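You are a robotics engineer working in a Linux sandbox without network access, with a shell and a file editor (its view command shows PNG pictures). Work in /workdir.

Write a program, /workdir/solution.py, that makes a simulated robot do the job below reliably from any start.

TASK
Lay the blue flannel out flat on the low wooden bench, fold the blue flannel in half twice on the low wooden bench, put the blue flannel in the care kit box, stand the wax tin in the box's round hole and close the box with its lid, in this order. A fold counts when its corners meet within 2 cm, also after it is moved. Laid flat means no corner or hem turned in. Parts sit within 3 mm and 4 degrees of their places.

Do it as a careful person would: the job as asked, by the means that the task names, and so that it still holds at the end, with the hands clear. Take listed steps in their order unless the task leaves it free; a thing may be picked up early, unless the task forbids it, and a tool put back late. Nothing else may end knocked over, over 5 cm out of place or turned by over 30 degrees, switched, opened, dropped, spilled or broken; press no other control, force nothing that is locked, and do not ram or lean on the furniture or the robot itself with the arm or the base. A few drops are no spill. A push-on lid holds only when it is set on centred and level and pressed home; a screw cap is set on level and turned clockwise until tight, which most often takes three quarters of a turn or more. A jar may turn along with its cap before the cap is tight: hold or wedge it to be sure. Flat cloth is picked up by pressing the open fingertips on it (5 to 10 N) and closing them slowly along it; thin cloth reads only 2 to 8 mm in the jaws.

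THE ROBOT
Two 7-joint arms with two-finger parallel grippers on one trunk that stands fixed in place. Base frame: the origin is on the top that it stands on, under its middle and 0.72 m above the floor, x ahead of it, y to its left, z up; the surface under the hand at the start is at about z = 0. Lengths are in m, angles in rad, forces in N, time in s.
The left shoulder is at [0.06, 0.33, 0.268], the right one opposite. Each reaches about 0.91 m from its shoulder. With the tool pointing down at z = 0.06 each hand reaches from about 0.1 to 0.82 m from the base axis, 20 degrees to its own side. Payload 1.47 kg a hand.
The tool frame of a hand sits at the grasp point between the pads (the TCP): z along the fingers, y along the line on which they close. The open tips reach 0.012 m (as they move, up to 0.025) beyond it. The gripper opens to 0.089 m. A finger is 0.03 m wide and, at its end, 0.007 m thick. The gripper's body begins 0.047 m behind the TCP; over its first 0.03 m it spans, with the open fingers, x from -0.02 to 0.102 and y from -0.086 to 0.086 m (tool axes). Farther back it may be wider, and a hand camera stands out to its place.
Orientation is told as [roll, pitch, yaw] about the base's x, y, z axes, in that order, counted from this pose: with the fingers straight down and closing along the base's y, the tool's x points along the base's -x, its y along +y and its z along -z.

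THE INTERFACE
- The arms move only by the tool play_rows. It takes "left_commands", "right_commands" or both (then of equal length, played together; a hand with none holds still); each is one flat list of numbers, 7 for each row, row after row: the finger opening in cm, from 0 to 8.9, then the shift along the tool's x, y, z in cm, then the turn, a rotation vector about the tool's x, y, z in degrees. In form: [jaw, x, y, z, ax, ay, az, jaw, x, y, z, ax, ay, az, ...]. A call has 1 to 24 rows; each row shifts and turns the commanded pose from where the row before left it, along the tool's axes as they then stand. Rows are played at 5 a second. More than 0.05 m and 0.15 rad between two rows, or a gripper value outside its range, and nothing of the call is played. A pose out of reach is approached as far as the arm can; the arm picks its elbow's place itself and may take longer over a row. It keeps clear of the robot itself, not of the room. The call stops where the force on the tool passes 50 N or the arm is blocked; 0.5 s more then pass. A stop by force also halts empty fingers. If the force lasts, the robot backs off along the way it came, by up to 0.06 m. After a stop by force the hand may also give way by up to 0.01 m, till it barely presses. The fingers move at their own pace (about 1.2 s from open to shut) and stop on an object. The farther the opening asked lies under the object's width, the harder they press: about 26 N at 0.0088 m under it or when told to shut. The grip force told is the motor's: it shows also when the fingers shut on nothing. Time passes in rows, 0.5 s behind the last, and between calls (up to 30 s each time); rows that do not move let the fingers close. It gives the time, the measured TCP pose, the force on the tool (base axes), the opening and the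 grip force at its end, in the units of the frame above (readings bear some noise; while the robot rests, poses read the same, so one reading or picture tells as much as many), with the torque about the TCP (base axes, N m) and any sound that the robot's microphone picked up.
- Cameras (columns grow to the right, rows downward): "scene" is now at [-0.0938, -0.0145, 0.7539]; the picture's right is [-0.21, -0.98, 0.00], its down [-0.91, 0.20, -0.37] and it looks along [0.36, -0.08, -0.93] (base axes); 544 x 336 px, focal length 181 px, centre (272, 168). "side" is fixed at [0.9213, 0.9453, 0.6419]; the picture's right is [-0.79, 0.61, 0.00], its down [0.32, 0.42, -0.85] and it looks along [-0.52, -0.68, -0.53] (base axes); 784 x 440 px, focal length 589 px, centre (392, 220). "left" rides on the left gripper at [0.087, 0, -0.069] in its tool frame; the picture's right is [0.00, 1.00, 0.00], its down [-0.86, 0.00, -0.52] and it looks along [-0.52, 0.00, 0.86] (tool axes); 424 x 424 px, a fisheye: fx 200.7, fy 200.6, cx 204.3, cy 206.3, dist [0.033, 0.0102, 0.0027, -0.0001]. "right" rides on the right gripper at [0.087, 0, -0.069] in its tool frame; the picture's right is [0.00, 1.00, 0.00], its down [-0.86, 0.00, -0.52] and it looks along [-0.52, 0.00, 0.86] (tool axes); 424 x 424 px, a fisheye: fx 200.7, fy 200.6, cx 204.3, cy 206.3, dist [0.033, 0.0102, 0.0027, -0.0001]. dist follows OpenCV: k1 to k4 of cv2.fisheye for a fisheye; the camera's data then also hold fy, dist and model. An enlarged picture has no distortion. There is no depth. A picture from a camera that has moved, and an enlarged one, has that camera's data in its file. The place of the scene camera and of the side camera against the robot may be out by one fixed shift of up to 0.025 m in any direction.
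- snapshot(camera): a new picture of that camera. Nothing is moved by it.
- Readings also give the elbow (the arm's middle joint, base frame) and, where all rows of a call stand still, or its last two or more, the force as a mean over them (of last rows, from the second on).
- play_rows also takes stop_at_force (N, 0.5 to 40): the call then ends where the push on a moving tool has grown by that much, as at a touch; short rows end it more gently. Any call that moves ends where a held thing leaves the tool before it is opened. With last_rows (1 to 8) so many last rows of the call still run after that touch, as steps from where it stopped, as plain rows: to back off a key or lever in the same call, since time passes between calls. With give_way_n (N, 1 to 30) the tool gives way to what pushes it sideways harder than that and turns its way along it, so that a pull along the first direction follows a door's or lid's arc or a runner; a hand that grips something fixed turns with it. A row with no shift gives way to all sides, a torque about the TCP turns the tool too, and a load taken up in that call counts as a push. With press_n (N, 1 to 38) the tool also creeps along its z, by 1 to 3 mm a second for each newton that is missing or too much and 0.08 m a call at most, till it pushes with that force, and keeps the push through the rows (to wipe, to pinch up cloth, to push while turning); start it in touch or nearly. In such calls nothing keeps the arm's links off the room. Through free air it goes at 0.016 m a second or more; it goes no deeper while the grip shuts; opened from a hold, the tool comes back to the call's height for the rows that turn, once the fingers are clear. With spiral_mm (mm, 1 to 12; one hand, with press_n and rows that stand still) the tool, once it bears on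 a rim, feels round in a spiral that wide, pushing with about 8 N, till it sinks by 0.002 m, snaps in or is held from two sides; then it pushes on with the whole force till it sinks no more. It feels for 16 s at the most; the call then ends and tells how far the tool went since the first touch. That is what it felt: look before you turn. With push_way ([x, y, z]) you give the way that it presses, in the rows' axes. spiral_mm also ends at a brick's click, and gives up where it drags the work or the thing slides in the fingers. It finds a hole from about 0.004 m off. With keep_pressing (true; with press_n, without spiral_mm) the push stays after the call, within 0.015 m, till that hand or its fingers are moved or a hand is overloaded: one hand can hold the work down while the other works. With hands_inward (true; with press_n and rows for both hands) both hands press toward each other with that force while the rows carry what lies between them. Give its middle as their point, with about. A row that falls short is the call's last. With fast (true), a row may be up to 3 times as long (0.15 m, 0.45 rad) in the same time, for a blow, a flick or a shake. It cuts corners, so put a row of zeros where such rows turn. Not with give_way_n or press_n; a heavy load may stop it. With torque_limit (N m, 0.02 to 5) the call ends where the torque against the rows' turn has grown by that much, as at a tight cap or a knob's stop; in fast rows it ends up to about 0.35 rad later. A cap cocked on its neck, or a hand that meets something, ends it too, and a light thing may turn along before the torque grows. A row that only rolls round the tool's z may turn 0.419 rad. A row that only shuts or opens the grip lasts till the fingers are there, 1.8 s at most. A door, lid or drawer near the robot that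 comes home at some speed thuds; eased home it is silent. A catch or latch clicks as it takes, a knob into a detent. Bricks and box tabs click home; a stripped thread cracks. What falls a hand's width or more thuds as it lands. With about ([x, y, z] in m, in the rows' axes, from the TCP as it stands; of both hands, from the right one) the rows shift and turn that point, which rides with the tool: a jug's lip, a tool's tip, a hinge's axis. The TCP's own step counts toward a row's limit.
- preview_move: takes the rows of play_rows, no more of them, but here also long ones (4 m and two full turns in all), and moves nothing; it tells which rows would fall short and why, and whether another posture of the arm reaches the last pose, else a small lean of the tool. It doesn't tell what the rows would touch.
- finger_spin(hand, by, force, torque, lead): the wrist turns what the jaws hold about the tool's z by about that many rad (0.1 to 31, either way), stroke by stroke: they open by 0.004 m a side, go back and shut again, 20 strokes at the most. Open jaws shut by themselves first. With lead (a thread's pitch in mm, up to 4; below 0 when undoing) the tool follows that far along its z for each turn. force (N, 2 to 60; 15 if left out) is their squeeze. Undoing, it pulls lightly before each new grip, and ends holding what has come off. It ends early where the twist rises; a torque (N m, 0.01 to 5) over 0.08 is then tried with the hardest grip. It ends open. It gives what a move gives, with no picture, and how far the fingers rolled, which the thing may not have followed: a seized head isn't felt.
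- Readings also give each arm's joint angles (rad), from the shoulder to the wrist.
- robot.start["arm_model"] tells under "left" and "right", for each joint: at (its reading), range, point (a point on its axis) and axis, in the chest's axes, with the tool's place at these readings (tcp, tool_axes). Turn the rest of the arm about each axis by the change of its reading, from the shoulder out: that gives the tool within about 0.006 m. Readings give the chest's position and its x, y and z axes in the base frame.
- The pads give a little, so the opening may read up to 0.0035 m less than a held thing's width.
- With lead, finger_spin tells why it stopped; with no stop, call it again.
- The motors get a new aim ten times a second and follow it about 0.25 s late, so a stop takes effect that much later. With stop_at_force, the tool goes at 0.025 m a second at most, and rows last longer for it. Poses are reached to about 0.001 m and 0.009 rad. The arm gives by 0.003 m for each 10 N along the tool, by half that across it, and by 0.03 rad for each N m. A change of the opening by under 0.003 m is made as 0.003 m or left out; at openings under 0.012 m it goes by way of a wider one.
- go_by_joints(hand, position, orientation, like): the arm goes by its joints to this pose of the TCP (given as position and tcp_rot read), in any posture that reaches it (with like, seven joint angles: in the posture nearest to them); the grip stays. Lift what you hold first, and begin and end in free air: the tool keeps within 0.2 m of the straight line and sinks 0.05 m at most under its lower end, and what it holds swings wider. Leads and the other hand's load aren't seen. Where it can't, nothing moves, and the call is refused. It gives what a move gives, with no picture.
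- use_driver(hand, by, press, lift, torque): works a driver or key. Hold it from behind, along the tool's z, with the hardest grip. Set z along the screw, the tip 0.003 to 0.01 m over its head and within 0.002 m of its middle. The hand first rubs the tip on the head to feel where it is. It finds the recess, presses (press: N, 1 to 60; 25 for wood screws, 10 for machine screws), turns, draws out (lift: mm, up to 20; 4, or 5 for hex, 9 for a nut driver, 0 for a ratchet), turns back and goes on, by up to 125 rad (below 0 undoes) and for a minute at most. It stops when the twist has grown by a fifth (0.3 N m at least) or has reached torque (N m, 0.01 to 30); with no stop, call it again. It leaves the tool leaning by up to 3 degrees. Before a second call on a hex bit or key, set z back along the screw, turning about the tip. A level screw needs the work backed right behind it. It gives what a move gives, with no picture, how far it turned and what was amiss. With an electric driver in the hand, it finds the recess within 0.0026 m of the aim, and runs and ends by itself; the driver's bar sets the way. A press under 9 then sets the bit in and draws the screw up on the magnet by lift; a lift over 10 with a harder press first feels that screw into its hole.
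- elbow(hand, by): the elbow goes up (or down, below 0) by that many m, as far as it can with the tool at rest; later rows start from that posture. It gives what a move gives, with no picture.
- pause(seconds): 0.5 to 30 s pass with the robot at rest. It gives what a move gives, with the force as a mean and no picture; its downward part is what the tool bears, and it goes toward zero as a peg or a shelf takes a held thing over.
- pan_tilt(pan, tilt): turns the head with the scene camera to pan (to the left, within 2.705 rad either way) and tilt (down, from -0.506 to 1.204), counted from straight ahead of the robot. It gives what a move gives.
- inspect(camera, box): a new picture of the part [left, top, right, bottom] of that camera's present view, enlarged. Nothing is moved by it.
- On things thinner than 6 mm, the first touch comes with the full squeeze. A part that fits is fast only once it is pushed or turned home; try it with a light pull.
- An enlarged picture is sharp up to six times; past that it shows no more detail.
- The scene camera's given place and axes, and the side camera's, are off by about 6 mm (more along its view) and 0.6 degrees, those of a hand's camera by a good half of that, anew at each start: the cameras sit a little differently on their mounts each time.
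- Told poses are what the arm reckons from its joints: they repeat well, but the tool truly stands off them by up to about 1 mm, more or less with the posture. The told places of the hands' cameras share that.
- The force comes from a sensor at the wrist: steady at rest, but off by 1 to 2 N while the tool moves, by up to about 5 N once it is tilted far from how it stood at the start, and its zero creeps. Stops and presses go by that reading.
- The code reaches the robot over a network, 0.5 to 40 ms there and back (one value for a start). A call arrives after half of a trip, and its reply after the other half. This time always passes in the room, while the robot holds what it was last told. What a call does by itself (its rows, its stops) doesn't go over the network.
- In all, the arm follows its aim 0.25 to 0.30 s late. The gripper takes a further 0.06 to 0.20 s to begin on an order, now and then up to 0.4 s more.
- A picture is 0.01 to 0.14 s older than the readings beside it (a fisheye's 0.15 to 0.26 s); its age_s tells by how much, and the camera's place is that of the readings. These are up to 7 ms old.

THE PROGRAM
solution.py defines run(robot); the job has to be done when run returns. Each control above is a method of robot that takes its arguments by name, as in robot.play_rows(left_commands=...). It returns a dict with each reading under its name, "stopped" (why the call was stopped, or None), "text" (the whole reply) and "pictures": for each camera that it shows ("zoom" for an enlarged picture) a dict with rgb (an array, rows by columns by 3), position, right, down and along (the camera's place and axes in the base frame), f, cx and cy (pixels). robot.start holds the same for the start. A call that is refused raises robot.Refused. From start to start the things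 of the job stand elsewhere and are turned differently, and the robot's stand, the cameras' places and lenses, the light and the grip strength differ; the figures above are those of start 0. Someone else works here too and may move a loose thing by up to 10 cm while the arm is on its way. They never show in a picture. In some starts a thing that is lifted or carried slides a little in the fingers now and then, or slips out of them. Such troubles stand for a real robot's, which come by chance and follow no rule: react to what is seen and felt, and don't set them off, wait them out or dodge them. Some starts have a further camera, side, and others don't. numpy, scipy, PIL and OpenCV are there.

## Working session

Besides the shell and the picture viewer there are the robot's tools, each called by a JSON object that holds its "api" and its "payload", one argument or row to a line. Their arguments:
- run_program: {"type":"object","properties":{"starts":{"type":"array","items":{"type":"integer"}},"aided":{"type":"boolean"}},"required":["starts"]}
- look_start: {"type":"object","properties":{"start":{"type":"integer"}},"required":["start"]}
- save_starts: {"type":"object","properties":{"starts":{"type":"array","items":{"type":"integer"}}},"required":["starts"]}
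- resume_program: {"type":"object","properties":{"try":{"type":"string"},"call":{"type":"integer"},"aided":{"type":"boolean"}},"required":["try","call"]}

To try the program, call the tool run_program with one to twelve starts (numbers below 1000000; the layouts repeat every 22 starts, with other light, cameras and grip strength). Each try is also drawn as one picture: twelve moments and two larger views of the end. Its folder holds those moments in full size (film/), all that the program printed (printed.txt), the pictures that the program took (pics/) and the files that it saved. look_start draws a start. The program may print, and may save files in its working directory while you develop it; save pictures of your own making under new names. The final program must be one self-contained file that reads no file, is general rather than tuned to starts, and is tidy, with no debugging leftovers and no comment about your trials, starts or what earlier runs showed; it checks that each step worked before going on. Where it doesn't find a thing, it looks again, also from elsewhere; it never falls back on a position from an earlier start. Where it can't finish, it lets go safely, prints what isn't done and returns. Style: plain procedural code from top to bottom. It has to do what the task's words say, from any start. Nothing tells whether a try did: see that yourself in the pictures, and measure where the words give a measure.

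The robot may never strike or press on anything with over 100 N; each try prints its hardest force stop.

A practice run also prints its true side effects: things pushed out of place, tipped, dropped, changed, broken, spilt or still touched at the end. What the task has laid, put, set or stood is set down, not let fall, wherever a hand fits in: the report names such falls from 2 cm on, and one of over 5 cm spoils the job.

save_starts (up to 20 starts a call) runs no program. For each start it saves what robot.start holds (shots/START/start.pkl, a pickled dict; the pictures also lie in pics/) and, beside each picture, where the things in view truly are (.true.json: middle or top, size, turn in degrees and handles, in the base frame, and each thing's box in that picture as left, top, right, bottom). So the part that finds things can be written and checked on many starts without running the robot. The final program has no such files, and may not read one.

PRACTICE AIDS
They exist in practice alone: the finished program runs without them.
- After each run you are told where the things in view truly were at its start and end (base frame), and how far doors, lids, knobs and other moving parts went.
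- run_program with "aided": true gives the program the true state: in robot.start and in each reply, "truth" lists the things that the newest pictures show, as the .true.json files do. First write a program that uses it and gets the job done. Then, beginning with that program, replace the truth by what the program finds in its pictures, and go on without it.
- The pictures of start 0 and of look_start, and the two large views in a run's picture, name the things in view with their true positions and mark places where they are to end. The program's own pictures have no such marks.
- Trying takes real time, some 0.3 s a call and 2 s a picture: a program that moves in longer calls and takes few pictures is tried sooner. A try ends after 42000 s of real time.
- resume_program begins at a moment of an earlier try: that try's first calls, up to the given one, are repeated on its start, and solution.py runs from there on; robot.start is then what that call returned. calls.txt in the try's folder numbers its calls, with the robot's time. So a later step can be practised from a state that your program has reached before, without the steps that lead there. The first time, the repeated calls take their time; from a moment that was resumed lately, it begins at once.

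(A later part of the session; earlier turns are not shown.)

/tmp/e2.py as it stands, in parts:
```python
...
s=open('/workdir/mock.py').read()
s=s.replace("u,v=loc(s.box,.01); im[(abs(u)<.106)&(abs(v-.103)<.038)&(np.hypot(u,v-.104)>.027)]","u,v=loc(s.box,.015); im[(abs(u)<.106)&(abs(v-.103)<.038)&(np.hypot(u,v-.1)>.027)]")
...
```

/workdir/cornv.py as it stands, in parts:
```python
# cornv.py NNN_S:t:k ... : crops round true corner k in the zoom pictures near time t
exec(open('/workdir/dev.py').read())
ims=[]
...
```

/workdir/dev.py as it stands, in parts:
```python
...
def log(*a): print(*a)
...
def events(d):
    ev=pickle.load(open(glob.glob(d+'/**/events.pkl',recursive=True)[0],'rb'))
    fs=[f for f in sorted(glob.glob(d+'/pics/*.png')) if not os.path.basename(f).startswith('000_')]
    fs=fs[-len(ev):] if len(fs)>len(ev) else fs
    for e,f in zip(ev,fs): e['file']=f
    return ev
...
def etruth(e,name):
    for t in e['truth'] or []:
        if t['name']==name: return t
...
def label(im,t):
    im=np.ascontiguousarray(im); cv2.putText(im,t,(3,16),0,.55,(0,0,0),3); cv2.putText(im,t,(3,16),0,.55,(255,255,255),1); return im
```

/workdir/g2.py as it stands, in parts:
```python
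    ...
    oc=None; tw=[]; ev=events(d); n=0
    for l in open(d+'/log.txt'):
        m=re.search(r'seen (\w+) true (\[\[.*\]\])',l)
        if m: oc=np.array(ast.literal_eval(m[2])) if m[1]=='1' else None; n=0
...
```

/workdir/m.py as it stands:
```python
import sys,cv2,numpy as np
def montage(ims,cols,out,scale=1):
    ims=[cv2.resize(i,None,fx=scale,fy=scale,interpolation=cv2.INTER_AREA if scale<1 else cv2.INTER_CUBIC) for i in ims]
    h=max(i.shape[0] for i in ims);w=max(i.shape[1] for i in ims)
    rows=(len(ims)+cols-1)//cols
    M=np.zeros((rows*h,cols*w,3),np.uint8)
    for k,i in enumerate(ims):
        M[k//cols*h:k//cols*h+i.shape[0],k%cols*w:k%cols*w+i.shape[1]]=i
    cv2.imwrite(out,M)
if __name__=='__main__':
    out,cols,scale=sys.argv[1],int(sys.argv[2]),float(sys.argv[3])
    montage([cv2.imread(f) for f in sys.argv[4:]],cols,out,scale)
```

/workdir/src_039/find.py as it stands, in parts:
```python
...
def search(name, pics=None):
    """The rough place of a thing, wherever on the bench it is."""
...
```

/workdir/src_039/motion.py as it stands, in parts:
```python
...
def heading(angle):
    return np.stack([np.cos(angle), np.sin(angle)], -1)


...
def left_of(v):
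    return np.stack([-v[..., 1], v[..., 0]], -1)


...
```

View /tmp/a.png

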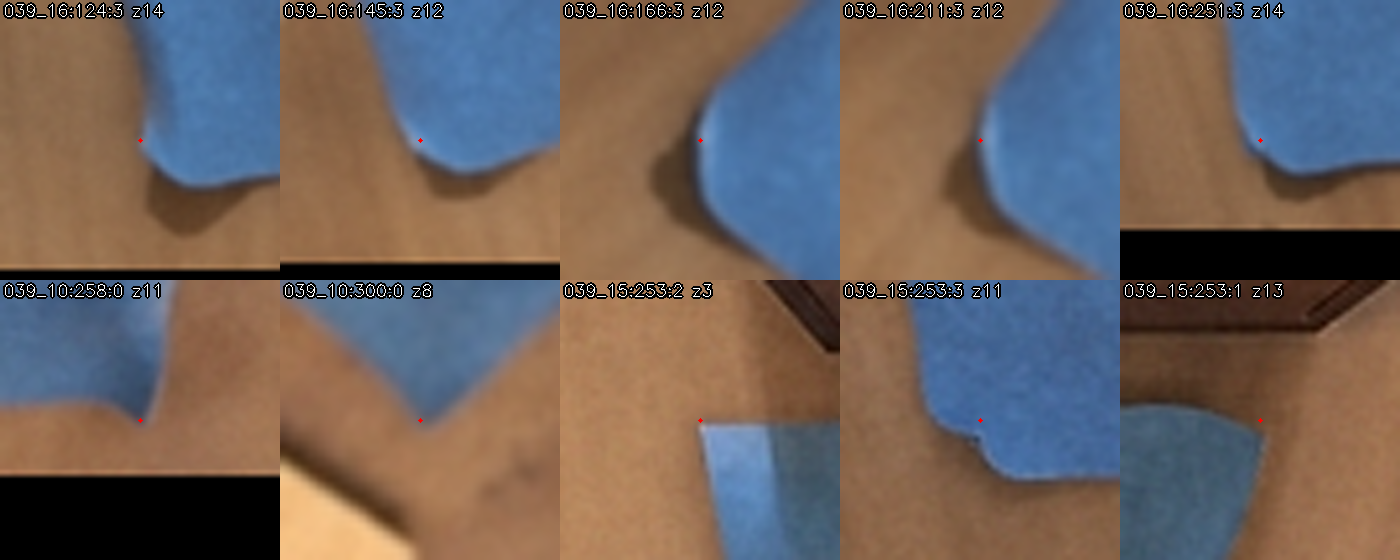

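```bash
cd /workdir; cat > /tmp/o.py <<'E'
exec(open('/workdir/dev.py').read())
import re,ast
for d in sorted(glob.glob('runs/03[789]_start*')):
    rows=[]; last=None
    for l in open(d+'/log.txt'):
        m=re.search(r'shape share ([\d.]+) .* gap ([\d.]+)',l)
        if m: share,gap=float(m[1]),float(m[2])
        m=re.search(r'seen (\w+) true (\[\[.*\]\])',l)
        if m:
            oc=np.array(ast.literal_eval(m[2]))
            if share>.93: last='%s g%.1f z%s'%(m[1][0],gap*1000,','.join('%.0f'%(1000*z) for z in oc[:,2])); rows.append(last)
            elif rows and rows[-1]!='|': rows.append('|')
    print(d[5:].replace('start',''),' ; '.join(rows))
E
python3 /tmp/o.py | cut -c1-230
```

```text
037_0 N g4.6 z5,2,3,4 ; 0 g4.3 z6,2,2,1 ; 0 g4.9 z3,2,2,1 ; | ; N g2.6 z4,3,1,1
037_1 N g2.8 z1,2,1,1 ; 0 g3.4 z1,2,1,1 ; 0 g3.4 z1,2,1,2 ; 0 g3.4 z1,2,1,2 ; |
037_10 N g3.2 z1,2,2,2 ; N g4.2 z1,2,1,3 ; N g6.2 z1,2,1,1 ; N g6.0 z1,2,1,1 ; 0 g5.7 z1,1,1,1 ; 0 g5.5 z1,2,1,1 ; |
037_11 N g5.3 z1,2,1,3 ; N g3.7 z1,2,2,3 ; N g4.0 z1,2,1,3 ; 0 g3.0 z1,2,2,3 ; 0 g4.5 z1,2,1,3 ; |
037_2 
037_3 N g5.0 z1,2,3,18 ; 0 g5.7 z1,2,3,19 ; 0 g5.7 z1,2,3,18 ; N g3.6 z1,2,3,16 ; 0 g4.8 z1,1,3,18 ; 0 g4.6 z1,1,3,17 ; 0 g5.4 z1,2,3,17 ; |
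037_4 N g3.4 z1,2,1,6 ; N g3.1 z1,2,1,2 ; 0 g3.1 z1,2,1,2 ; |
037_5 N g5.3 z3,2,1,2 ; N g3.1 z3,1,4,5 ; 0 g2.7 z2,2,3,4 ; 0 g2.9 z2,2,3,5 ; 0 g2.3 z2,2,2,5 ; |
037_6 N g7.3 z1,2,6,2 ; 0 g2.9 z1,3,1,2 ; 0 g5.0 z1,3,1,1 ; N g6.6 z1,2,1,2 ; N g6.7 z1,2,1,2 ; N g6.0 z1,2,1,2 ; N g6.5 z1,2,1,2 ; N g6.1 z1,1,1,1 ; 0 g5.1 z1,1,1,1 ; 0 g3.4 z1,1,1,1
037_7 0 g3.3 z3,3,2,2 ; 0 g3.8 z3,3,2,2 ; 0 g4.2 z3,2,2,2 ; 0 g4.2 z3,2,3,2 ; |
037_8 0 g5.9 z1,3,1,13 ; N g6.5 z1,2,1,13 ; 0 g6.0 z1,2,1,13 ; |
037_9 
038_12 0 g2.1 z3,2,3,3 ; 0 g2.7 z4,2,1,2 ; 0 g2.9 z2,2,1,2 ; 0 g3.5 z2,2,1,1 ; |
038_13 0 g3.8 z1,1,3,1 ; 0 g5.4 z1,1,3,1 ; 0 g5.8 z1,2,3,1 ; |
038_14 N g2.2 z2,2,1,2 ; N g3.8 z2,2,5,1 ; N g4.0 z1,2,1,1 ; 0 g4.7 z1,2,1,1 ; 0 g4.5 z1,2,1,1 ; |
038_15 
038_16 
038_17 0 g5.6 z3,2,1,28 ; 0 g3.3 z3,2,1,12 ; 0 g4.1 z3,2,1,12 ; |
038_18 N g3.1 z8,2,1,2 ; 0 g3.7 z9,2,1,1 ; 0 g3.6 z8,2,1,2 ; |
038_19 N g2.5 z1,2,2,13 ; N g3.9 z1,2,1,12 ; N g4.4 z1,2,1,12 ; 0 g3.8 z1,1,1,12 ; 0 g4.9 z1,1,1,12 ; |
038_20 N g9.3 z1,3,1,14 ; 0 g4.7 z1,2,1,13 ; N g6.8 z1,3,1,13 ; 0 g4.4 z1,2,1,14 ; N g6.6 z1,2,1,13 ; N g7.2 z1,2,1,13 ; 0 g4.8 z1,2,1,13 ; N g6.7 z1,2,1,13 ; N g5.3 z1,1,1,13 ; 0 g2.7 z1,1,1,9 ; 0 g2.6 z1,1,1,10 ; 0 g3.0 z1,1,1,1
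038_21 N g2.4 z12,2,1,3 ; 0 g3.0 z12,1,1,2 ; N g4.0 z4,1,1,1 ; 0 g4.0 z4,1,1,1 ; 0 g3.3 z4,1,1,1 ; | ; N g4.5 z3,2,1,1 ; N g6.8 z3,2,1,1 ; N g6.5 z3,2,1,1 ; N g6.2 z3,1,1,1 ; 0 g5.7 z3,1,1,1 ; 0 g4.8 z3,1,1,1 ; |
038_4 N g2.3 z2,2,1,1 ; N g3.9 z2,2,1,1 ; N g5.3 z2,2,1,1 ; 0 g2.2 z2,2,1,1 ; 0 g3.2 z1,2,1,1 ; |
038_5 N g2.5 z2,2,2,1 ; N g4.4 z2,2,1,1 ; N g3.3 z2,2,1,1 ; N g3.1 z2,2,2,1 ; N g2.4 z2,2,6,1 ; N g3.6 z2,2,1,1 ; N g3.9 z1,2,1,1 ; N g4.3 z1,1,1,1 ; N g5.3 z1,1,1,1 ; N g4.4 z-1,1,1,1 ; 0 g4.5 z1,1,1,1 ; 0 g5.3 z1,1,1,1 ; 0 g5.8 
039_10 N g2.5 z11,1,2,2 ; 0 g3.3 z7,1,3,2 ; 0 g5.0 z8,1,2,2 ; |
039_13 N g3.2 z1,2,1,3 ; 0 g4.0 z1,2,1,1 ; 0 g4.9 z1,2,1,1 ; |
039_15 N g13.0 z1,13,3,11 ; |
039_16 N g2.2 z1,2,1,14 ; N g6.4 z1,2,1,12 ; N g8.2 z1,2,1,12 ; 0 g6.7 z1,2,1,12 ; 0 g8.0 z1,2,1,12 ; |
039_17 N g1.9 z5,2,1,1 ; 0 g4.3 z5,2,1,1 ; 0 g4.2 z5,2,1,1 ; |
039_18 N g2.7 z10,3,1,2 ; 0 g4.1 z9,3,1,1 ; 0 g4.2 z7,3,1,1 ; 0 g5.3 z7,3,1,1 ; |
039_19 N g2.4 z1,2,1,3 ; 0 g4.7 z1,2,1,1 ; 0 g4.9 z1,2,1,1 ; |
039_2 N g2.2 z2,2,1,1 ; N g3.7 z2,2,1,1 ; 0 g3.2 z2,2,1,1 ; N g4.0 z2,2,1,1 ; 0 g3.5 z2,2,1,1 ; 0 g3.4 z2,2,1,1 ; |
039_21 N g5.7 z10,2,1,1 ; 0 g5.6 z10,2,1,1 ; 0 g5.7 z9,2,1,1 ; |
039_3 N g2.4 z1,2,3,1 ; 0 g4.0 z1,2,1,1 ; 0 g4.3 z1,2,1,1 ; |
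039_6 N g2.8 z4,2,1,3 ; 0 g4.6 z4,2,1,1 ; 0 g4.7 z3,2,1,1 ; 0 g4.5 z3,2,1,1 ; |
039_9 N g1.9 z1,2,1,2 ; N g6.3 z1,2,1,1 ; 0 g5.8 z2,2,1,1 ; 0 g6.4 z1,2,1,1 ; |
```

```bash
cd /workdir; cat src/rigidact.py; for s in 2 13 16 19 21; do ./st.sh 039 300 | awk -v s="== start$s" '$0==s{p=1;next} /^==/{p=0} p' | grep -E "held" ; done
```

```text
# ---------------------------------------------------------------- handling the tin and the lid

def grasp(grip, least, most):
    """Comes down on a thing, shuts the left hand on it and checks its width."""
    must(move({"left": changed(grip, z=grip[2] + 0.03)}))
    must(move({"left": grip}, step=0.01, stop_at_force=8))
    must(move({"left": changed(grip, jaw=0)}, rest=2))
    note_bite(["left"])
    if not least < width("left") < most:
        raise Trouble("the fingers missed")


def seat(goal):
    """Lowers what the left hand holds to the goal, feeling for the way in if it meets an edge. Returns how far it stays above."""
    must(move({"left": changed(goal, z=goal[2] + 0.014)}, step=0.02, rest=1))
    move({"left": changed(goal, z=goal[2] - 0.004)}, step=0.002, stop_at_force=4)
    STAT.append("touch%.1f" % (1000 * (measured("left")[2] - goal[2])))
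    if measured("left")[2] > goal[2] + 0.002:
        play({"left": [measured("left")] * 3}, press_n=8, spiral_mm=5)
        STAT.append("spiral%.1f" % (1000 * (measured("left")[2] - goal[2])))
    return measured("left")[2] - goal[2]


def release():
    p = changed(measured("left"), jaw=width("left") + 0.022)
    must(move({"left": p}, rest=2))
    must(move({"left": leaned("left", changed(p, z=max(p[2] + 0.05, 0.1), toward=(0, 0)))}, step=0.02))


def height_at(xy, about, yaw, press=0, rub=0.0):
    """Presses on a top with the shut fingertips and tells how high it is. One that is too high is rubbed round, so that it drops in."""
    p = leaned("left", pose(xy, about, yaw, 0))
    travel({"left": changed(p, z=about + 0.06)})
    must(move({"left": changed(p, z=about + 0.016)}, step=0.01, jaw_step=0.02, rest=1))
    move({"left": changed(p, z=about - 0.008)}, step=0.002, stop_at_force=3)
    top = measured("left")[2]
    STAT.append("top%.1f" % (1000 * top))
    if press and (top > about + 0.0015 or not rub):
        turns = np.arange(0, 7.1, np.pi / 4) if rub else np.zeros(4)
        play({"left": [changed(p, xy=xy + by, z=top) for by in [0, 0, *(rub * heading(turns)), 0, 0]]}, press_n=press)
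        top = min(top, measured("left")[2] + 0.0003 * press)
        STAT.append("pressed%.1f" % (1000 * top))
    must(move({"left": changed(p, z=about + 0.06, jaw=0.02)}, step=0.02))
    return top


def tin_turn(end_yaw):
    """The hand's yaw at the tin: with the camera away from the mast and the fingers clear of the box."""
    tin, box = AT["tin"][:2], footprint("box")
    if point_gaps(tin, box) < 0:
        return end_yaw
    wanted = end_yaw + wrap(angle_of(-tin) - end_yaw) * (point_gaps(tin, box) > 0.1)
    yaws = within_turn("left", tin, wanted + np.radians(np.arange(-90, 91, 10)))
    return yaws[(np.minimum(shapes_gap(rectangle(tin, yaws, (0.03, 0.125)), box), 0.012) - 0.001 * np.abs(yaws - wanted)).argmax()]


def place_tin():
    """Tells whether the tin stands in the hole; if not, carries it there, low over the bench."""
    end_yaw = best_turn("left", pose(AT["box"], 0.1, AT["box"][2] + np.pi / 2, 0), 2 * np.pi)[3]
    locate("box", end_yaw)
    hole, outward = placed(AT["box"], HOLE), left_of(heading(AT["box"][2]))
    end_yaw += wrap(angle_of(outward) - end_yaw)
    locate("tin", tin_turn(end_yaw))
    tin, top, yaw = AT["tin"][:2].copy(), TIN_TOP, tin_turn(end_yaw)
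    gap = point_gaps(tin, footprint("box"))
    boxed = gap < 0
    if boxed:
        top = height_at(tin, TIN_TOP + FLOOR, end_yaw, 4 * (np.linalg.norm(tin - hole[:2]) < 0.008), 0.005)
        STAT.append("tin off%.1f" % (1000 * np.linalg.norm(tin - hole[:2])))
        if top < TIN_TOP + FLOOR + 0.0015 and np.linalg.norm(tin - hole[:2]) < 0.012:
            return True
    grip = pose(tin, top - 0.014 - 0.005 * (not boxed), yaw, 0.078)
    must(move({"left": changed(grip, z=0.08)}))
    grasp(grip, 0.046, 0.056)
    ready = pose(hole[:2] + 0.087 * outward, 0.03, end_yaw, 0)
    if boxed:
        path = [changed(grip, z=0.07, jaw=0), changed(ready, z=0.07)]
    else:
        clear = tin + unit(tin - AT["box"][:2]) * 1.5 * max(0.07 - gap, 0)
        along = heading(AT["box"][2]) * np.clip((clear - ready[:2]) @ heading(AT["box"][2]), -0.19, 0.19)
        path = [changed(grip, z=0.03, jaw=0), changed(grip, xy=clear, z=0.03, jaw=0), changed(ready, xy=ready[:2] + along)]
    AT["tin"][:2] = (tin + ready[:2]) / 2
    must(move({"left": path + [ready]}, step=0.03, rest=1))
    AT["tin"][:2] = ready[:2]
    TAG[0] = "tin held"
    pic, hand = picture("left"), measured("left")
    held, plain = fit_rings([pic], np.r_[hand[:2], 0, hand[2] + top - grip[2]], lifts=np.arange(-0.008, 0.005, 0.002))
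    hole, plainer = fit_rings([pic], np.r_[hole[:2], 0, INSERT], (HOLE_RADIUS,))
    foot = held[3] - TIN_TOP - hand[2]
    STAT.append("held x%.1f z%.1f s%.2f/%.2f" % ((held[:2] - hand[:2]) @ outward * 1000, foot * 1000, plain, plainer))
    if min(plain, plainer) < 0.5 or np.linalg.norm(held[:2] - hand[:2]) > 0.008:
        raise Trouble("the tin has slid in the fingers")
    goal = leaned("left", pose(hole[:2] + hand[:2] - held[:2], FLOOR - foot, hand[3], 0))
    must(move({"left": [changed(p, z=RIM + 0.005 - foot) for p in (ready, goal)]}, step=0.025))
    AT["tin"][:2] = hole[:2]
    seat(goal)
    release()
    return False


def lid_turns():
    """The hand's yaws at the lid and at the box, with the lid's short side along the hand's x."""
    options = []
    for k, m in product(range(-4, 3), range(-4, 3)):
        path = [pose(AT["lid"], 0.1, AT["lid"][2] + k * np.pi, 0), pose(AT["box"], 0.1, AT["box"][2] + m * np.pi, 0)]
        options.append((10 * min(wrist_room("left", path), 0.9) - abs(path[1][3] - path[0][3]), path[0][3], path[1][3]))
    return max(options)[1:]


def see_lid():
    """Measures the lid from two places, with its height and its tilt. Returns the hand's yaw at the lid."""
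    pic = locate("lid", lid_turns()[0])
    TAG[0] = "lid close"
    yaw = lid_turns()[0]
    near = look_from("left", leaned("left", pose(AT["lid"], AT["lid"][3] + 0.11, yaw, OPEN)))
    lid, share = fit_lid([pic, near], AT["lid"], np.eye(6))
    check("lid", lid, share)
    if share < 0.5:
        raise Trouble("the lid is not where it was")
    AT["lid"] = lid
    return lid_turns()[0]


def place_lid():
    """Tells whether the lid sits on the box; if not, sets it on, or else down in front of the box for a new start."""
    if point_gaps(AT["lid"][:2], footprint("box")) > 0.05:
        locate("box", lid_turns()[1])
    yaw, lid = see_lid(), AT["lid"].copy()
    end_yaw, on_bench = lid_turns()[1], lid[3] < LID_TOP + 0.005
    STAT.append("lid z%.1f t%.1f" % (1000 * lid[3], np.degrees(np.hypot(*lid[4:]))))
    if abs(lid[3] - LID_SEATED) < 0.008 and np.hypot(*lid[4:]) < 0.05:
        spot = lid[:2] + 0.04 * unit(SHOULDER["left"] - lid[:2])
        if height_at(spot, LID_SEATED, angle_of(lid[:2] - spot) - np.pi / 2, 12) < LID_SEATED + 0.0018:
            return True
    grip = leaned("left", pose(placed(lid, [0, 0, 0.005]), max(lid[3], LID_TOP) + 0.005 if not on_bench else LID_TOP + 0.005, yaw, 0.06))
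    must(move({"left": changed(grip, z=grip[2] + 0.06)}))
    grasp(grip, 0.012, 0.028)
    toward = heading(AT["box"][2]) * np.sign(heading(AT["box"][2]) @ AT["box"][:2])
    ready = pose(AT["box"][:2] - 0.27 * toward, 0.035, end_yaw, 0)
    goal = leaned("left", pose(AT["box"], LID_SEATED + 0.005, end_yaw, 0))
    if on_bench:
        AT["lid"][:2] = (lid[:2] + ready[:2]) / 2
        must(move({"left": [changed(grip, z=0.035, jaw=0), ready]}, step=0.025, turn=0.08, rest=1))
        AT["lid"][:3] = [*ready[:2], end_yaw]
        TAG[0] = "lid held"
        pic, hand = picture("left"), measured("left")
        held, share = fit_lid([pic], np.r_[hand[:2], hand[3], hand[2] - 0.005, 0, 0], np.vstack([np.r_[heading(hand[3]), 0, 0, 0, 0], np.eye(6)[2:5]]),
                              (0.007, 0.002))
        check("lid", held, share)
        off = held[:2] - hand[:2]
        STAT.append("held x%.1f z%.1f a%.1f s%.2f" % (off @ heading(hand[3]) * 1000, (held[3] - hand[2] + 0.005) * 1000, np.degrees(held[2] - hand[3]), share))
        if share < 0.75 or held[3] < hand[2] - 0.009 or np.linalg.norm(off) > 0.005:
            raise Trouble("the lid has slid in the fingers")
        goal = changed(goal, xy=goal[:2] - off, yaw=end_yaw - held[2] + hand[3])
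        must(move({"left": [changed(ready, z=0.09), changed(goal, z=0.09)]}, step=0.03))
        if seat(goal) < 0.0035:
            AT["lid"] = np.r_[AT["box"][:3], LID_SEATED, 0, 0]
            release()
            return False
    must(move({"left": [changed(measured("left"), z=0.095), changed(ready, z=0.095), ready]}, step=0.025))
    AT["lid"] = np.r_[ready[:2], end_yaw, LID_TOP, 0, 0]
    free_hands()
    return False


def persist(step, what):
    """Repeats a step till it finds its work done."""
    for _ in range(V["tries"]):
        try:
            if step():
                return
        except Trouble as trouble:
            note_trouble(trouble)
            free_hands()
    raise Trouble(what)
 l52.2 held x7.8 z-11.0 s1.20/1.17 touch10.5 spiral3.4 top36.4 tin off0.7 @422
 l50.8 held x2.1 z-19.0 s1.04/1.16 touch-0.7 top36.1 tin off0.4 @316
 lid z48.4 t14.7 l0.0 !! the fingers missed lid z11.9 t0.6 l24.1 held x1.2 z0.8 a-0.2 s1.00 touch0.1 lid z49.6 t0.3 top47.4 pressed47.4 @385
 l51.3 held x6.0 z-13.0 s1.13/0.94 touch7.7 spiral-4.9 top36.6 tin off3.4 @373
 lid z11.8 t0.7 l24.0 held x-1.0 z1.8 a0.1 s0.91 touch-0.6 lid z48.7 t0.1 top47.5 pressed47.5 @419
 l51.7 held x2.1 z-15.0 s1.06/0.95 touch-1.0 top36.5 tin off0.5 @313
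 lid z11.2 t1.1 l23.9 held x-0.3 z-1.2 a0.7 s1.00 touch1.5 lid z49.0 t0.5 top47.3 pressed47.3 @360
 l50.4 held x0.4 z-13.0 s1.00/0.93 touch0.3 top35.9 tin off0.3 @329
 lid z10.4 t0.7 l24.0 held x0.2 z0.5 a0.2 s1.00 touch0.2 lid z48.2 t0.3 top47.0 pressed47.0 @377
```

```bash
cd /workdir; cat src/rigid.py; sed -n '1,/^def see_flannel/p' src/find.py
```

```text
# ---------------------------------------------------------------- seeing the box, the lid and the tin
# A place is [x, y, yaw, z, tilt about its x, tilt about its y]. The box's own y points to the end with the round hole.

BOX = np.array([0.212, 0.282])   # the lid has the same outline
RIM, WALL, INSERT, FLOOR = 0.044, 0.006, 0.015, 0.005
HOLE = np.array([0.0, 0.1, INSERT - RIM])
LID_TOP, LID_SEATED = 0.010, 0.048
TIN_RADIUS, TIN_TOP, HOLE_RADIUS = 0.026, 0.032, 0.027
TIN_RINGS = (0.0205, TIN_RADIUS)
MAST_RADIUS = 0.07               # of the foot of the mast that carries the robot's head
YELLOW, BLUISH = np.array([-1.0, 2.0, -1.0]), np.array([-1.0, 0.0, 1.0])
MAPLE = YELLOW + [0, 0.25, 0]
BENCH = np.zeros(3)              # the logarithm of the bench's colour


def learn_bench(pics):
    colours = []
    for pic in pics:
        image, valid, _ = top_view(pic, pic["position"], 0.25, 0.0, 0.005)
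        colours.append(np.log(image[valid] + 3))
    colours = np.vstack(colours)
    level = colours.mean(1, keepdims=True)
    BENCH[:] = np.median(colours - level, 0) + np.median(level)


def mosaic(pics, centre, half, z, cell):
    """The colours of a plane against the bench's, each cell from the picture that sees it most steeply."""
    best, colour = 0.0, 0.0
    for pic in pics:
        image, valid, points = top_view(pic, centre, half, z, cell)
        valid &= segment_gap(pic["position"][:2], points[..., :2], np.zeros(2), np.zeros(2)) > MAST_RADIUS
        steep = valid / np.linalg.norm(points - pic["position"], axis=-1)
        colour = np.where((steep > best)[..., None], np.log(cv2.GaussianBlur(image, (0, 0), 0.7) + 3) - BENCH, colour)
        best = np.maximum(best, steep)
    return colour.astype(np.float32), points


def ramp(value, low, high):
    return np.clip((value - low) / (high - low), 0, 1).astype(np.float32)


def mean_over(grid, patch):
    return cv2.filter2D(grid.astype(np.float32), -1, (patch / patch.sum()).astype(np.float32), borderType=cv2.BORDER_CONSTANT)


def patch_axes(half, cell, yaw):
    steps = np.arange(-round(half / cell), round(half / cell) + 1) * cell
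    xy = np.stack(np.meshgrid(steps, steps, indexing="ij"), -1)
    return xy @ heading(yaw), xy @ left_of(heading(yaw))


def stands_out(value, u, v, out, band):
    """By how much the value inside an outline passes the one outside it, on nearly all sides. out: the distance from the outline."""
    sector = np.floor(np.arctan2(v, u) / (np.pi / 4)) % 8
    steps = np.sort([mean_over(value, (sector == k) & (out > -band) & (out < 0)) - mean_over(value, (sector == k) & (out > 0) & (out < band))
                     for k in range(8)], 0)
    return np.maximum(np.minimum(steps[:7].mean(0), 2 * steps[2]), 0)


def best_of(scores, points, yaws, z, least):
    k, i, j = np.unravel_index(np.argmax(scores), np.shape(scores))
    log("rough", points[i, j], scores[k][i, j])
    return np.r_[points[i, j, :2], yaws[k], z, 0, 0] if scores[k][i, j] > least else None


def rough_lid(pics, centre, half, z):
    """A maple rectangle with a brass knob in its middle."""
    colour, points = mosaic(pics, centre, half, z, 0.005)
    brass = ramp(colour @ YELLOW, 0.35, 0.6) * ramp(colour[..., 0], -0.9, -0.5)
    knob = cv2.dilate(cv2.blur(brass, (2, 2)), np.ones((11, 11)))
    yaws, scores = np.radians(np.arange(0, 180, 5)), []
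    for yaw in yaws:
        u, v = patch_axes(0.21, 0.005, yaw)
        out = np.maximum(np.abs(u) - BOX[0] / 2, np.abs(v) - BOX[1] / 2)
        scores.append(stands_out(np.clip(colour @ MAPLE, -0.3, 0.5), u, v, out, 0.02) * (0.3 + 0.7 * knob))
    return best_of(scores, points, yaws, z, 0.08)


def lining(colour):
    """How far a colour is the green of the felt or the blue of the flannel."""
    return ramp(colour[..., 1] - colour[..., 0], 0.17, 0.27)


def rough_box(pics, centre, half, z):
    """A square of green felt, or of flannel, with a strip of maple along one side."""
    colour, points = mosaic(pics, centre, half, z / 3, 0.005)
    felt = lining(colour)
    wood = ramp(colour @ MAPLE, 0.0, 0.2) * (1 - felt)
    yaws, scores = np.radians(np.arange(0, 360, 5)), []
    for yaw in yaws:
        u, v = patch_axes(0.21, 0.005, yaw)
        out = np.maximum(np.abs(u), np.abs(v + 0.035)) - 0.1
        square = mean_over(felt, out < 0) - mean_over(felt, (out > 0) & (out < 0.025))
        scores.append(np.maximum(square, 0) * np.sqrt(mean_over(wood, (np.abs(u) < 0.1) & (np.abs(v - 0.1) < 0.035)).clip(0, 1)))
    return best_of(scores, points, yaws, z, 0.3)


def ringed(colour, cell, radii):
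    """For each cell, how well the edges around it run along circles of these radii, on all sides."""
    u, v = patch_axes(0.032, cell, 0)
    angle, ring = np.arctan2(v, u), sum(np.exp(-((np.hypot(u, v) - radius) / (2 * cell)) ** 2) for radius in radii)
    slope = cv2.Sobel(colour, -1, 0, 1) + 1j * cv2.Sobel(colour, -1, 1, 0)
    twice = (slope**2).sum(2) / ((np.abs(slope) ** 2).sum(2) + 0.12)
    quarters = [ring * (np.floor(angle / (np.pi / 2)) % 4 == k) for k in range(4)]
    scores = [sum(cv2.filter2D(part, -1, quarter * wave / quarter.sum()) for part, wave in ((twice.real, np.cos(2 * angle)), (twice.imag, np.sin(2 * angle))))
              for quarter in quarters]
    return np.sort(scores, 0)[:3].mean(0)


def rough_tin(pics, centre, half, z):
    """A ringed disc of bare metal, which is less brown than the wood around it."""
    colour, points = mosaic(pics, centre, half, z, 0.002)
    u, v = patch_axes(0.04, 0.002, 0)
    metal = stands_out(np.clip(colour @ BLUISH, -0.4, 0.4), u, v, np.hypot(u, v) - TIN_RADIUS, 0.01)
    return best_of([ringed(colour, 0.002, TIN_RINGS) * ramp(metal, 0.02, 0.1)], points, [0], z, 0.33)


def fit_rings(pics, place, radii=TIN_RINGS, lifts=(0.0,)):
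    """The middle of the tin's top or of the hole, within 2 cm of a place, and how plainly it shows."""
    best = place, 0.0
    for lift in lifts:
        image, _, points = top_view(min(pics, key=lambda pic: np.linalg.norm(pic["position"][:2] - place[:2])), place, 0.052, place[3] + lift, 0.0005)
        score = ringed(np.log(cv2.GaussianBlur(image, (0, 0), 1.0) + 3), 0.0005, radii)[64:-64, 64:-64]
        x, y, z = points[64:-64, 64:-64].reshape(-1, 3)[score.argmax()]
        best = max(best, (np.array([x, y, 0, z, 0, 0]), score.max() / 0.6), key=lambda found: found[1])
    return best


def placed(place, local):
    """Points given in a thing's own axes, in the base frame."""
    turn = Rot.from_euler("z", place[2]) * Rot.from_rotvec([place[4], place[5], 0])
    return np.asarray(local, float) @ turn.as_matrix().T + place[[0, 1, 3]]


def rectangle_edges(size):
    """Points along the sides of a rectangle, and their outward normals."""
    points, normals = [], []
    for normal in ([1, 0], [0, 1], [-1, 0], [0, -1]):
        way = left_of(np.array(normal))
        reach = np.abs(way) @ size / 2 - 0.012
        for along in np.linspace(-reach, reach, 22):
            points.append([*(normal * size / 2 + along * way), 0])
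            normals.append([*normal, 0])
    return np.array(points), np.array(normals, float)


def find_steps(pic, points, normals, reach, tint):
    """For each point, the pixel nearby along its normal where the tint falls most sharply."""
    along = np.arange(-reach - 0.004, reach + 0.004, 0.0004)
    across = np.cross(normals, [0, 0, 1])[:, None, None] * np.linspace(-0.002, 0.002, 3)[:, None]
    uv = project(pic, points[:, None, None] + normals[:, None, None] * along[:, None, None] + across)
    colours = np.stack([map_coordinates(pic["rgb"][..., c].astype(float), [uv[..., 1], uv[..., 0]], order=1).mean(2) for c in range(3)], -1)
    step = -gaussian_filter1d(np.log(colours + 3) @ tint, min(1.5 + 300 * reach, 4.0), axis=1, order=1)
    top = step[:, 10:-10].argmax(1) + 10
    offsets = [along[k] + 0.0004 * np.clip(peak_offset(*row[k - 1:k + 2]), -1, 1) for row, k in zip(step, top)]
    seen = clear_view(pic, uv[:, [10, -10], 1]).all(1)
    return project(pic, points + normals * np.array(offsets)[:, None]), seen, step.max(1) > 0.003


def fit_edges(pics, place, edges, tint, free, reaches):
    """Moves a place till the thing's edges lie where the pictures show them. edges gives their points and normals, in the
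    thing's axes, for a camera's eye in those axes; the rows of free are the changes allowed. Returns the place and the share of the edges in view that agree."""
    place = np.array(place, float)
    for reach in reaches:
        local, normals, eyes, ways, in_view = [], [], [], [], 0
        for pic in pics:
            origin, eye = placed(place, [0, 0, 0]), frame(pic)[0]
            axes = placed(place, np.eye(3)) - origin
            points, outward = edges(axes @ (eye - origin))
            pixels, seen, clear = find_steps(pic, placed(place, points), outward @ axes, reach, tint)
            use, in_view = seen & clear, in_view + seen.sum()
            local, normals = local + list(points[use]), normals + list(outward[use])
            eyes, ways = eyes + [eye] * use.sum(), ways + list(rays(pic, pixels[use])[1])
        if len(local) < 10:
            return place, 0.0

        def misfit(change):
            trial = place + change @ free
            axes = placed(trial, np.eye(3)) - placed(trial, [0, 0, 0])
            gap, way = (np.array(eyes) - placed(trial, local)) @ axes.T, np.array(ways) @ axes.T
            return ((gap - way * gap[:, 2:] / way[:, 2:]) * normals).sum(1) * 1000

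        change = np.zeros(len(free))
        for scale in (400 * reach, 150 * reach + 0.3):
            change = least_squares(misfit, change, loss="cauchy", f_scale=scale, x_scale=0.01).x
        off = misfit(change)
        place += change @ free
    log("fit", place, len(off), in_view, "bias", np.median(off).round(2), "scatter", np.median(np.abs(off)).round(2))
    return place, (np.abs(off) < 2).sum() / in_view


def hollow(edges, eye, depth):
    """The edges of a hollow where its floor meets the walls that the eye sees, and along the top of the others."""
    points, normals = edges
    points[:, 2] -= depth * (((eye - points) * normals).sum(1) < 0)
    return points, normals


def box_edges(eye):
    """The dark walls against the floor inside and against the bench outside, with the normals pointing into the walls."""
    inner, outer = rectangle_edges(BOX - 2 * WALL), rectangle_edges(BOX)
    inner = hollow(inner, eye, RIM - np.where(inner[0][:, 1] > 0.068, INSERT, FLOOR))
    outer = hollow((outer[0], -outer[1]), eye, RIM)
    return np.vstack([inner[0], outer[0]]), np.vstack([inner[1], outer[1]])


def fit_box(pics, place):
    return fit_edges(pics, place, box_edges, YELLOW, np.eye(6)[:3], (0.016, 0.007, 0.003))


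def fit_lid(pics, place, free=np.eye(6)[:3], reaches=(0.016, 0.007, 0.002)):
    return fit_edges(pics, place, lambda eye: rectangle_edges(BOX), MAPLE, free, reaches)

# ---------------------------------------------------------------- looking for things

SWEEPS = ([(0.69, 0.27), (0.47, 0.05), (0.25, -0.17)], [(0.3, 0.45), (0.55, -0.05), (0.22, 0.02)])
MIDDLE = np.array([0.45, 0.05])


def sweep(k):
    """Pictures of the whole bench, from high up."""
    TAG[0] = "sweep"
    return [look_down(xy, 0.42, -2.4, ahead=0.04) for xy in SWEEPS[k % 2]]


def guess(name, pics, centre, half):
    """A thing's place in these pictures, or None. The lid may lie on the bench, on the box or against it."""
    rough, fit, heights = {"box": (rough_box, fit_box, [RIM]), "lid": (rough_lid, fit_lid, [LID_TOP, LID_SEATED, 0.03]),
                           "tin": (rough_tin, fit_rings, [TIN_TOP, TIN_TOP + 0.01])}[name]
    best, most = None, -1.0
    for z in heights:
        place = rough(pics, centre, half, z)
        if place is not None:
            place, share = fit(pics, place)
            best, most = (place, share) if share > most else (best, most)
        if most > 0.7:
            break
    return best, most


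def search(name, pics=None):
    """The rough place of a thing, wherever on the bench it is."""
    for k in range(4):
        pics = pics or sweep(k)
        if name == "flannel":
            views = [view for view in (cloth_view(pic, pic["position"], 0.45) for pic in pics) if view]
            place = max(views, key=lambda view: view["area"] * (1 + view["whole"]))["centre"] if views else None
        else:
            place = guess(name, pics, MIDDLE, 0.55)[0]
        if place is not None:
            return place
        pics = None
    raise Trouble("the %s is nowhere to be seen" % name)


def locate(name, yaw=None):
    """Measures the box, the lid or the tin from above; returns that picture."""
    for k in range(5):
        TAG[0] = name
        pic = look_down(AT[name], 0.22 if name == "tin" else 0.33, yaw, aside=(0, 0, 0.03, -0.03, 0)[k])
        place, share = guess(name, [pic], AT[name], 0.3)
        if place is None or (k == 2 and share < 0.4):
            AT[name] = search(name)
            continue
        moved, AT[name] = np.linalg.norm(place[:2] - AT[name][:2]), place
        check(name, place, share)
        if moved < 0.03 and share > (0.5 if k < 3 else 0.25):
            return pic
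    raise Trouble("could not measure the " + name)


def margin_round(outline, margin):
    out = outline - outline.mean(0)
    return np.c_[outline + margin * out / np.linalg.norm(out, axis=1)[:, None], np.zeros(len(out))]


def see_flannel(height):
```

```bash
cd /workdir; cat > tinh.py <<'E'
exec(open('/workdir/dev.py').read())
import re
ims=[]
for r in sys.argv[1:]:
 for d in sorted(glob.glob(f'runs/{r}_start*')):
    if not os.path.exists(d+'/events.pkl'): continue
    txt=open(d+'/log.txt').read(); st=re.findall(r'l(\d+\.\d) held x(\S+) z(\S+) s(\S+)(?: touch(\S+))?(?: spiral(\S+))?',txt)
    st=[s for s in st if float(s[0])>40]
    for k,e in enumerate(e for e in events(d) if e['tag']=='tin held'):
        t=etruth(e,'red wax tin'); h=e['pose']['left']; b=etruth(e,'care kit box')
        if not t: continue
        o=np.array(t['centre'])-h[:3]
        print(d[5:],'true x%.1f y%.1f foot%.1f tilt %s'%(1000*o[:2]@heading(h[3]),1000*o[:2]@left_of(heading(h[3])),1000*o[2]-16,t.get('tilt')),st[k] if k<len(st) else '')
        ims.append(label(cv2.resize(cv2.imread(e['file'])[100:380,60:350],(290,280)),d[5:]))
ims=ims[-10:]; n=5; rows=[np.hstack(ims[k:k+n]) for k in range(0,len(ims),n)]; W=max(r.shape[1] for r in rows)
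cv2.imwrite('/tmp/a.png',np.vstack([np.pad(r,((0,0),(0,W-r.shape[1]),(0,0))) for r in rows]))
E
python3 tinh.py 032 033 037 038 039
```

```text
032_start0 true x0.9 y1.0 foot-12.5 tilt 0 ('50.9', '2.1', '-13.0', '1.00/1.06', '-0.4', '')
032_start1 true x0.4 y-0.2 foot-13.6 tilt 0 ('51.8', '-0.4', '-13.0', '1.10/1.01', '9.3', '-0.9')
032_start10 true x-0.5 y-0.2 foot-13.6 tilt 0 ('51.6', '0.0', '-13.0', '0.99/1.01', '6.7', '-3.8')
032_start2 true x-0.3 y0.2 foot-12.2 tilt 0 ('52.2', '0.7', '-13.0', '1.11/1.04', '8.6', '2.3')
032_start3 true x10.7 y-0.2 foot-14.0 tilt 0 ('51.2', '13.4', '-15.0', '1.23/1.07', '', '')
032_start3 true x-0.5 y-0.0 foot-12.8 tilt 0 ('52.0', '1.8', '-13.0', '1.07/1.06', '8.5', '2.0')
032_start4 true x0.6 y0.6 foot-13.6 tilt 1 ('51.9', '2.5', '-15.0', '0.71/0.83', '7.3', '-2.6')
032_start5 true x-1.8 y-0.1 foot-12.9 tilt 0 ('51.2', '-0.7', '-13.0', '1.10/1.02', '-0.1', '')
032_start6 true x0.2 y0.4 foot-14.1 tilt 0 ('51.5', '2.1', '-15.0', '1.00/1.08', '-0.8', '')
032_start7 true x9.5 y0.2 foot-13.5 tilt 0 ('51.5', '11.7', '-13.0', '1.27/1.14', '', '')
032_start7 true x1.8 y0.2 foot-12.8 tilt 0 ('50.5', '3.2', '-13.0', '1.08/1.11', '0.2', '')
032_start8 true x8.8 y0.6 foot-13.7 tilt 0 ('50.4', '10.2', '-13.0', '1.18/1.03', '', '')
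033_start6 true x1.9 y-0.3 foot-12.5 tilt 0 ('51.5', '1.4', '-13.0', '1.14/0.89', '9.0', '3.9')
033_start6 true x-2.1 y-0.4 foot-20.4 tilt 10 ('51.2', '2.5', '-26.0', '0.87/0.85', '0.2', '')
033_start6 true x-1.8 y-0.6 foot-21.0 tilt 12 ('51.2', '2.5', '-26.0', '0.76/0.86', '-0.3', '')
033_start6 true x-1.9 y-0.1 foot-21.2 tilt 12 ('51.2', '2.1', '-26.0', '0.76/0.85', '', '')
037_start10 true x-0.5 y-0.4 foot-12.9 tilt 0 ('51.6', '0.7', '-13.0', '1.00/0.99', '8.7', '-0.7')
037_start11 true x9.4 y-0.0 foot-12.7 tilt 0 ('52.0', '9.9', '-13.0', '1.25/0.96', '', '')
037_start11 true x-0.1 y-0.4 foot-13.0 tilt 0 ('51.2', '-1.4', '-13.0', '0.97/1.00', '0.4', '')
037_start4 true x0.9 y-0.4 foot-12.9 tilt 0 ('51.9', '1.4', '-13.0', '0.73/1.00', '8.9', '0.0')
038_start13 true x1.4 y-0.5 foot-13.4 tilt 0 ('50.8', '1.4', '-13.0', '1.09/0.96', '9.4', '0.3')
038_start19 true x0.8 y-0.5 foot-12.9 tilt 0 ('50.8', '2.1', '-13.0', '1.05/1.05', '0.1', '')
038_start4 true x-0.7 y0.5 foot-13.3 tilt 0 ('51.9', '0.4', '-13.0', '0.74/0.95', '0.2', '')
039_start13 true x1.2 y-0.2 foot-18.3 tilt 0 ('50.8', '2.1', '-19.0', '1.04/1.16', '-0.7', '')
039_start16 true x3.6 y0.7 foot-12.7 tilt 0 ('51.3', '6.0', '-13.0', '1.13/0.94', '7.7', '-4.9')
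039_start19 true x0.2 y-0.2 foot-13.9 tilt 0 ('51.7', '2.1', '-15.0', '1.06/0.95', '-1.0', '')
039_start2 true x9.6 y-0.4 foot-13.4 tilt 0 ('52.2', '7.8', '-11.0', '1.20/1.17', '10.5', '3.4')
039_start21 true x-0.9 y0.5 foot-12.7 tilt 1 ('50.4', '0.4', '-13.0', '1.00/0.93', '0.3', '')
```

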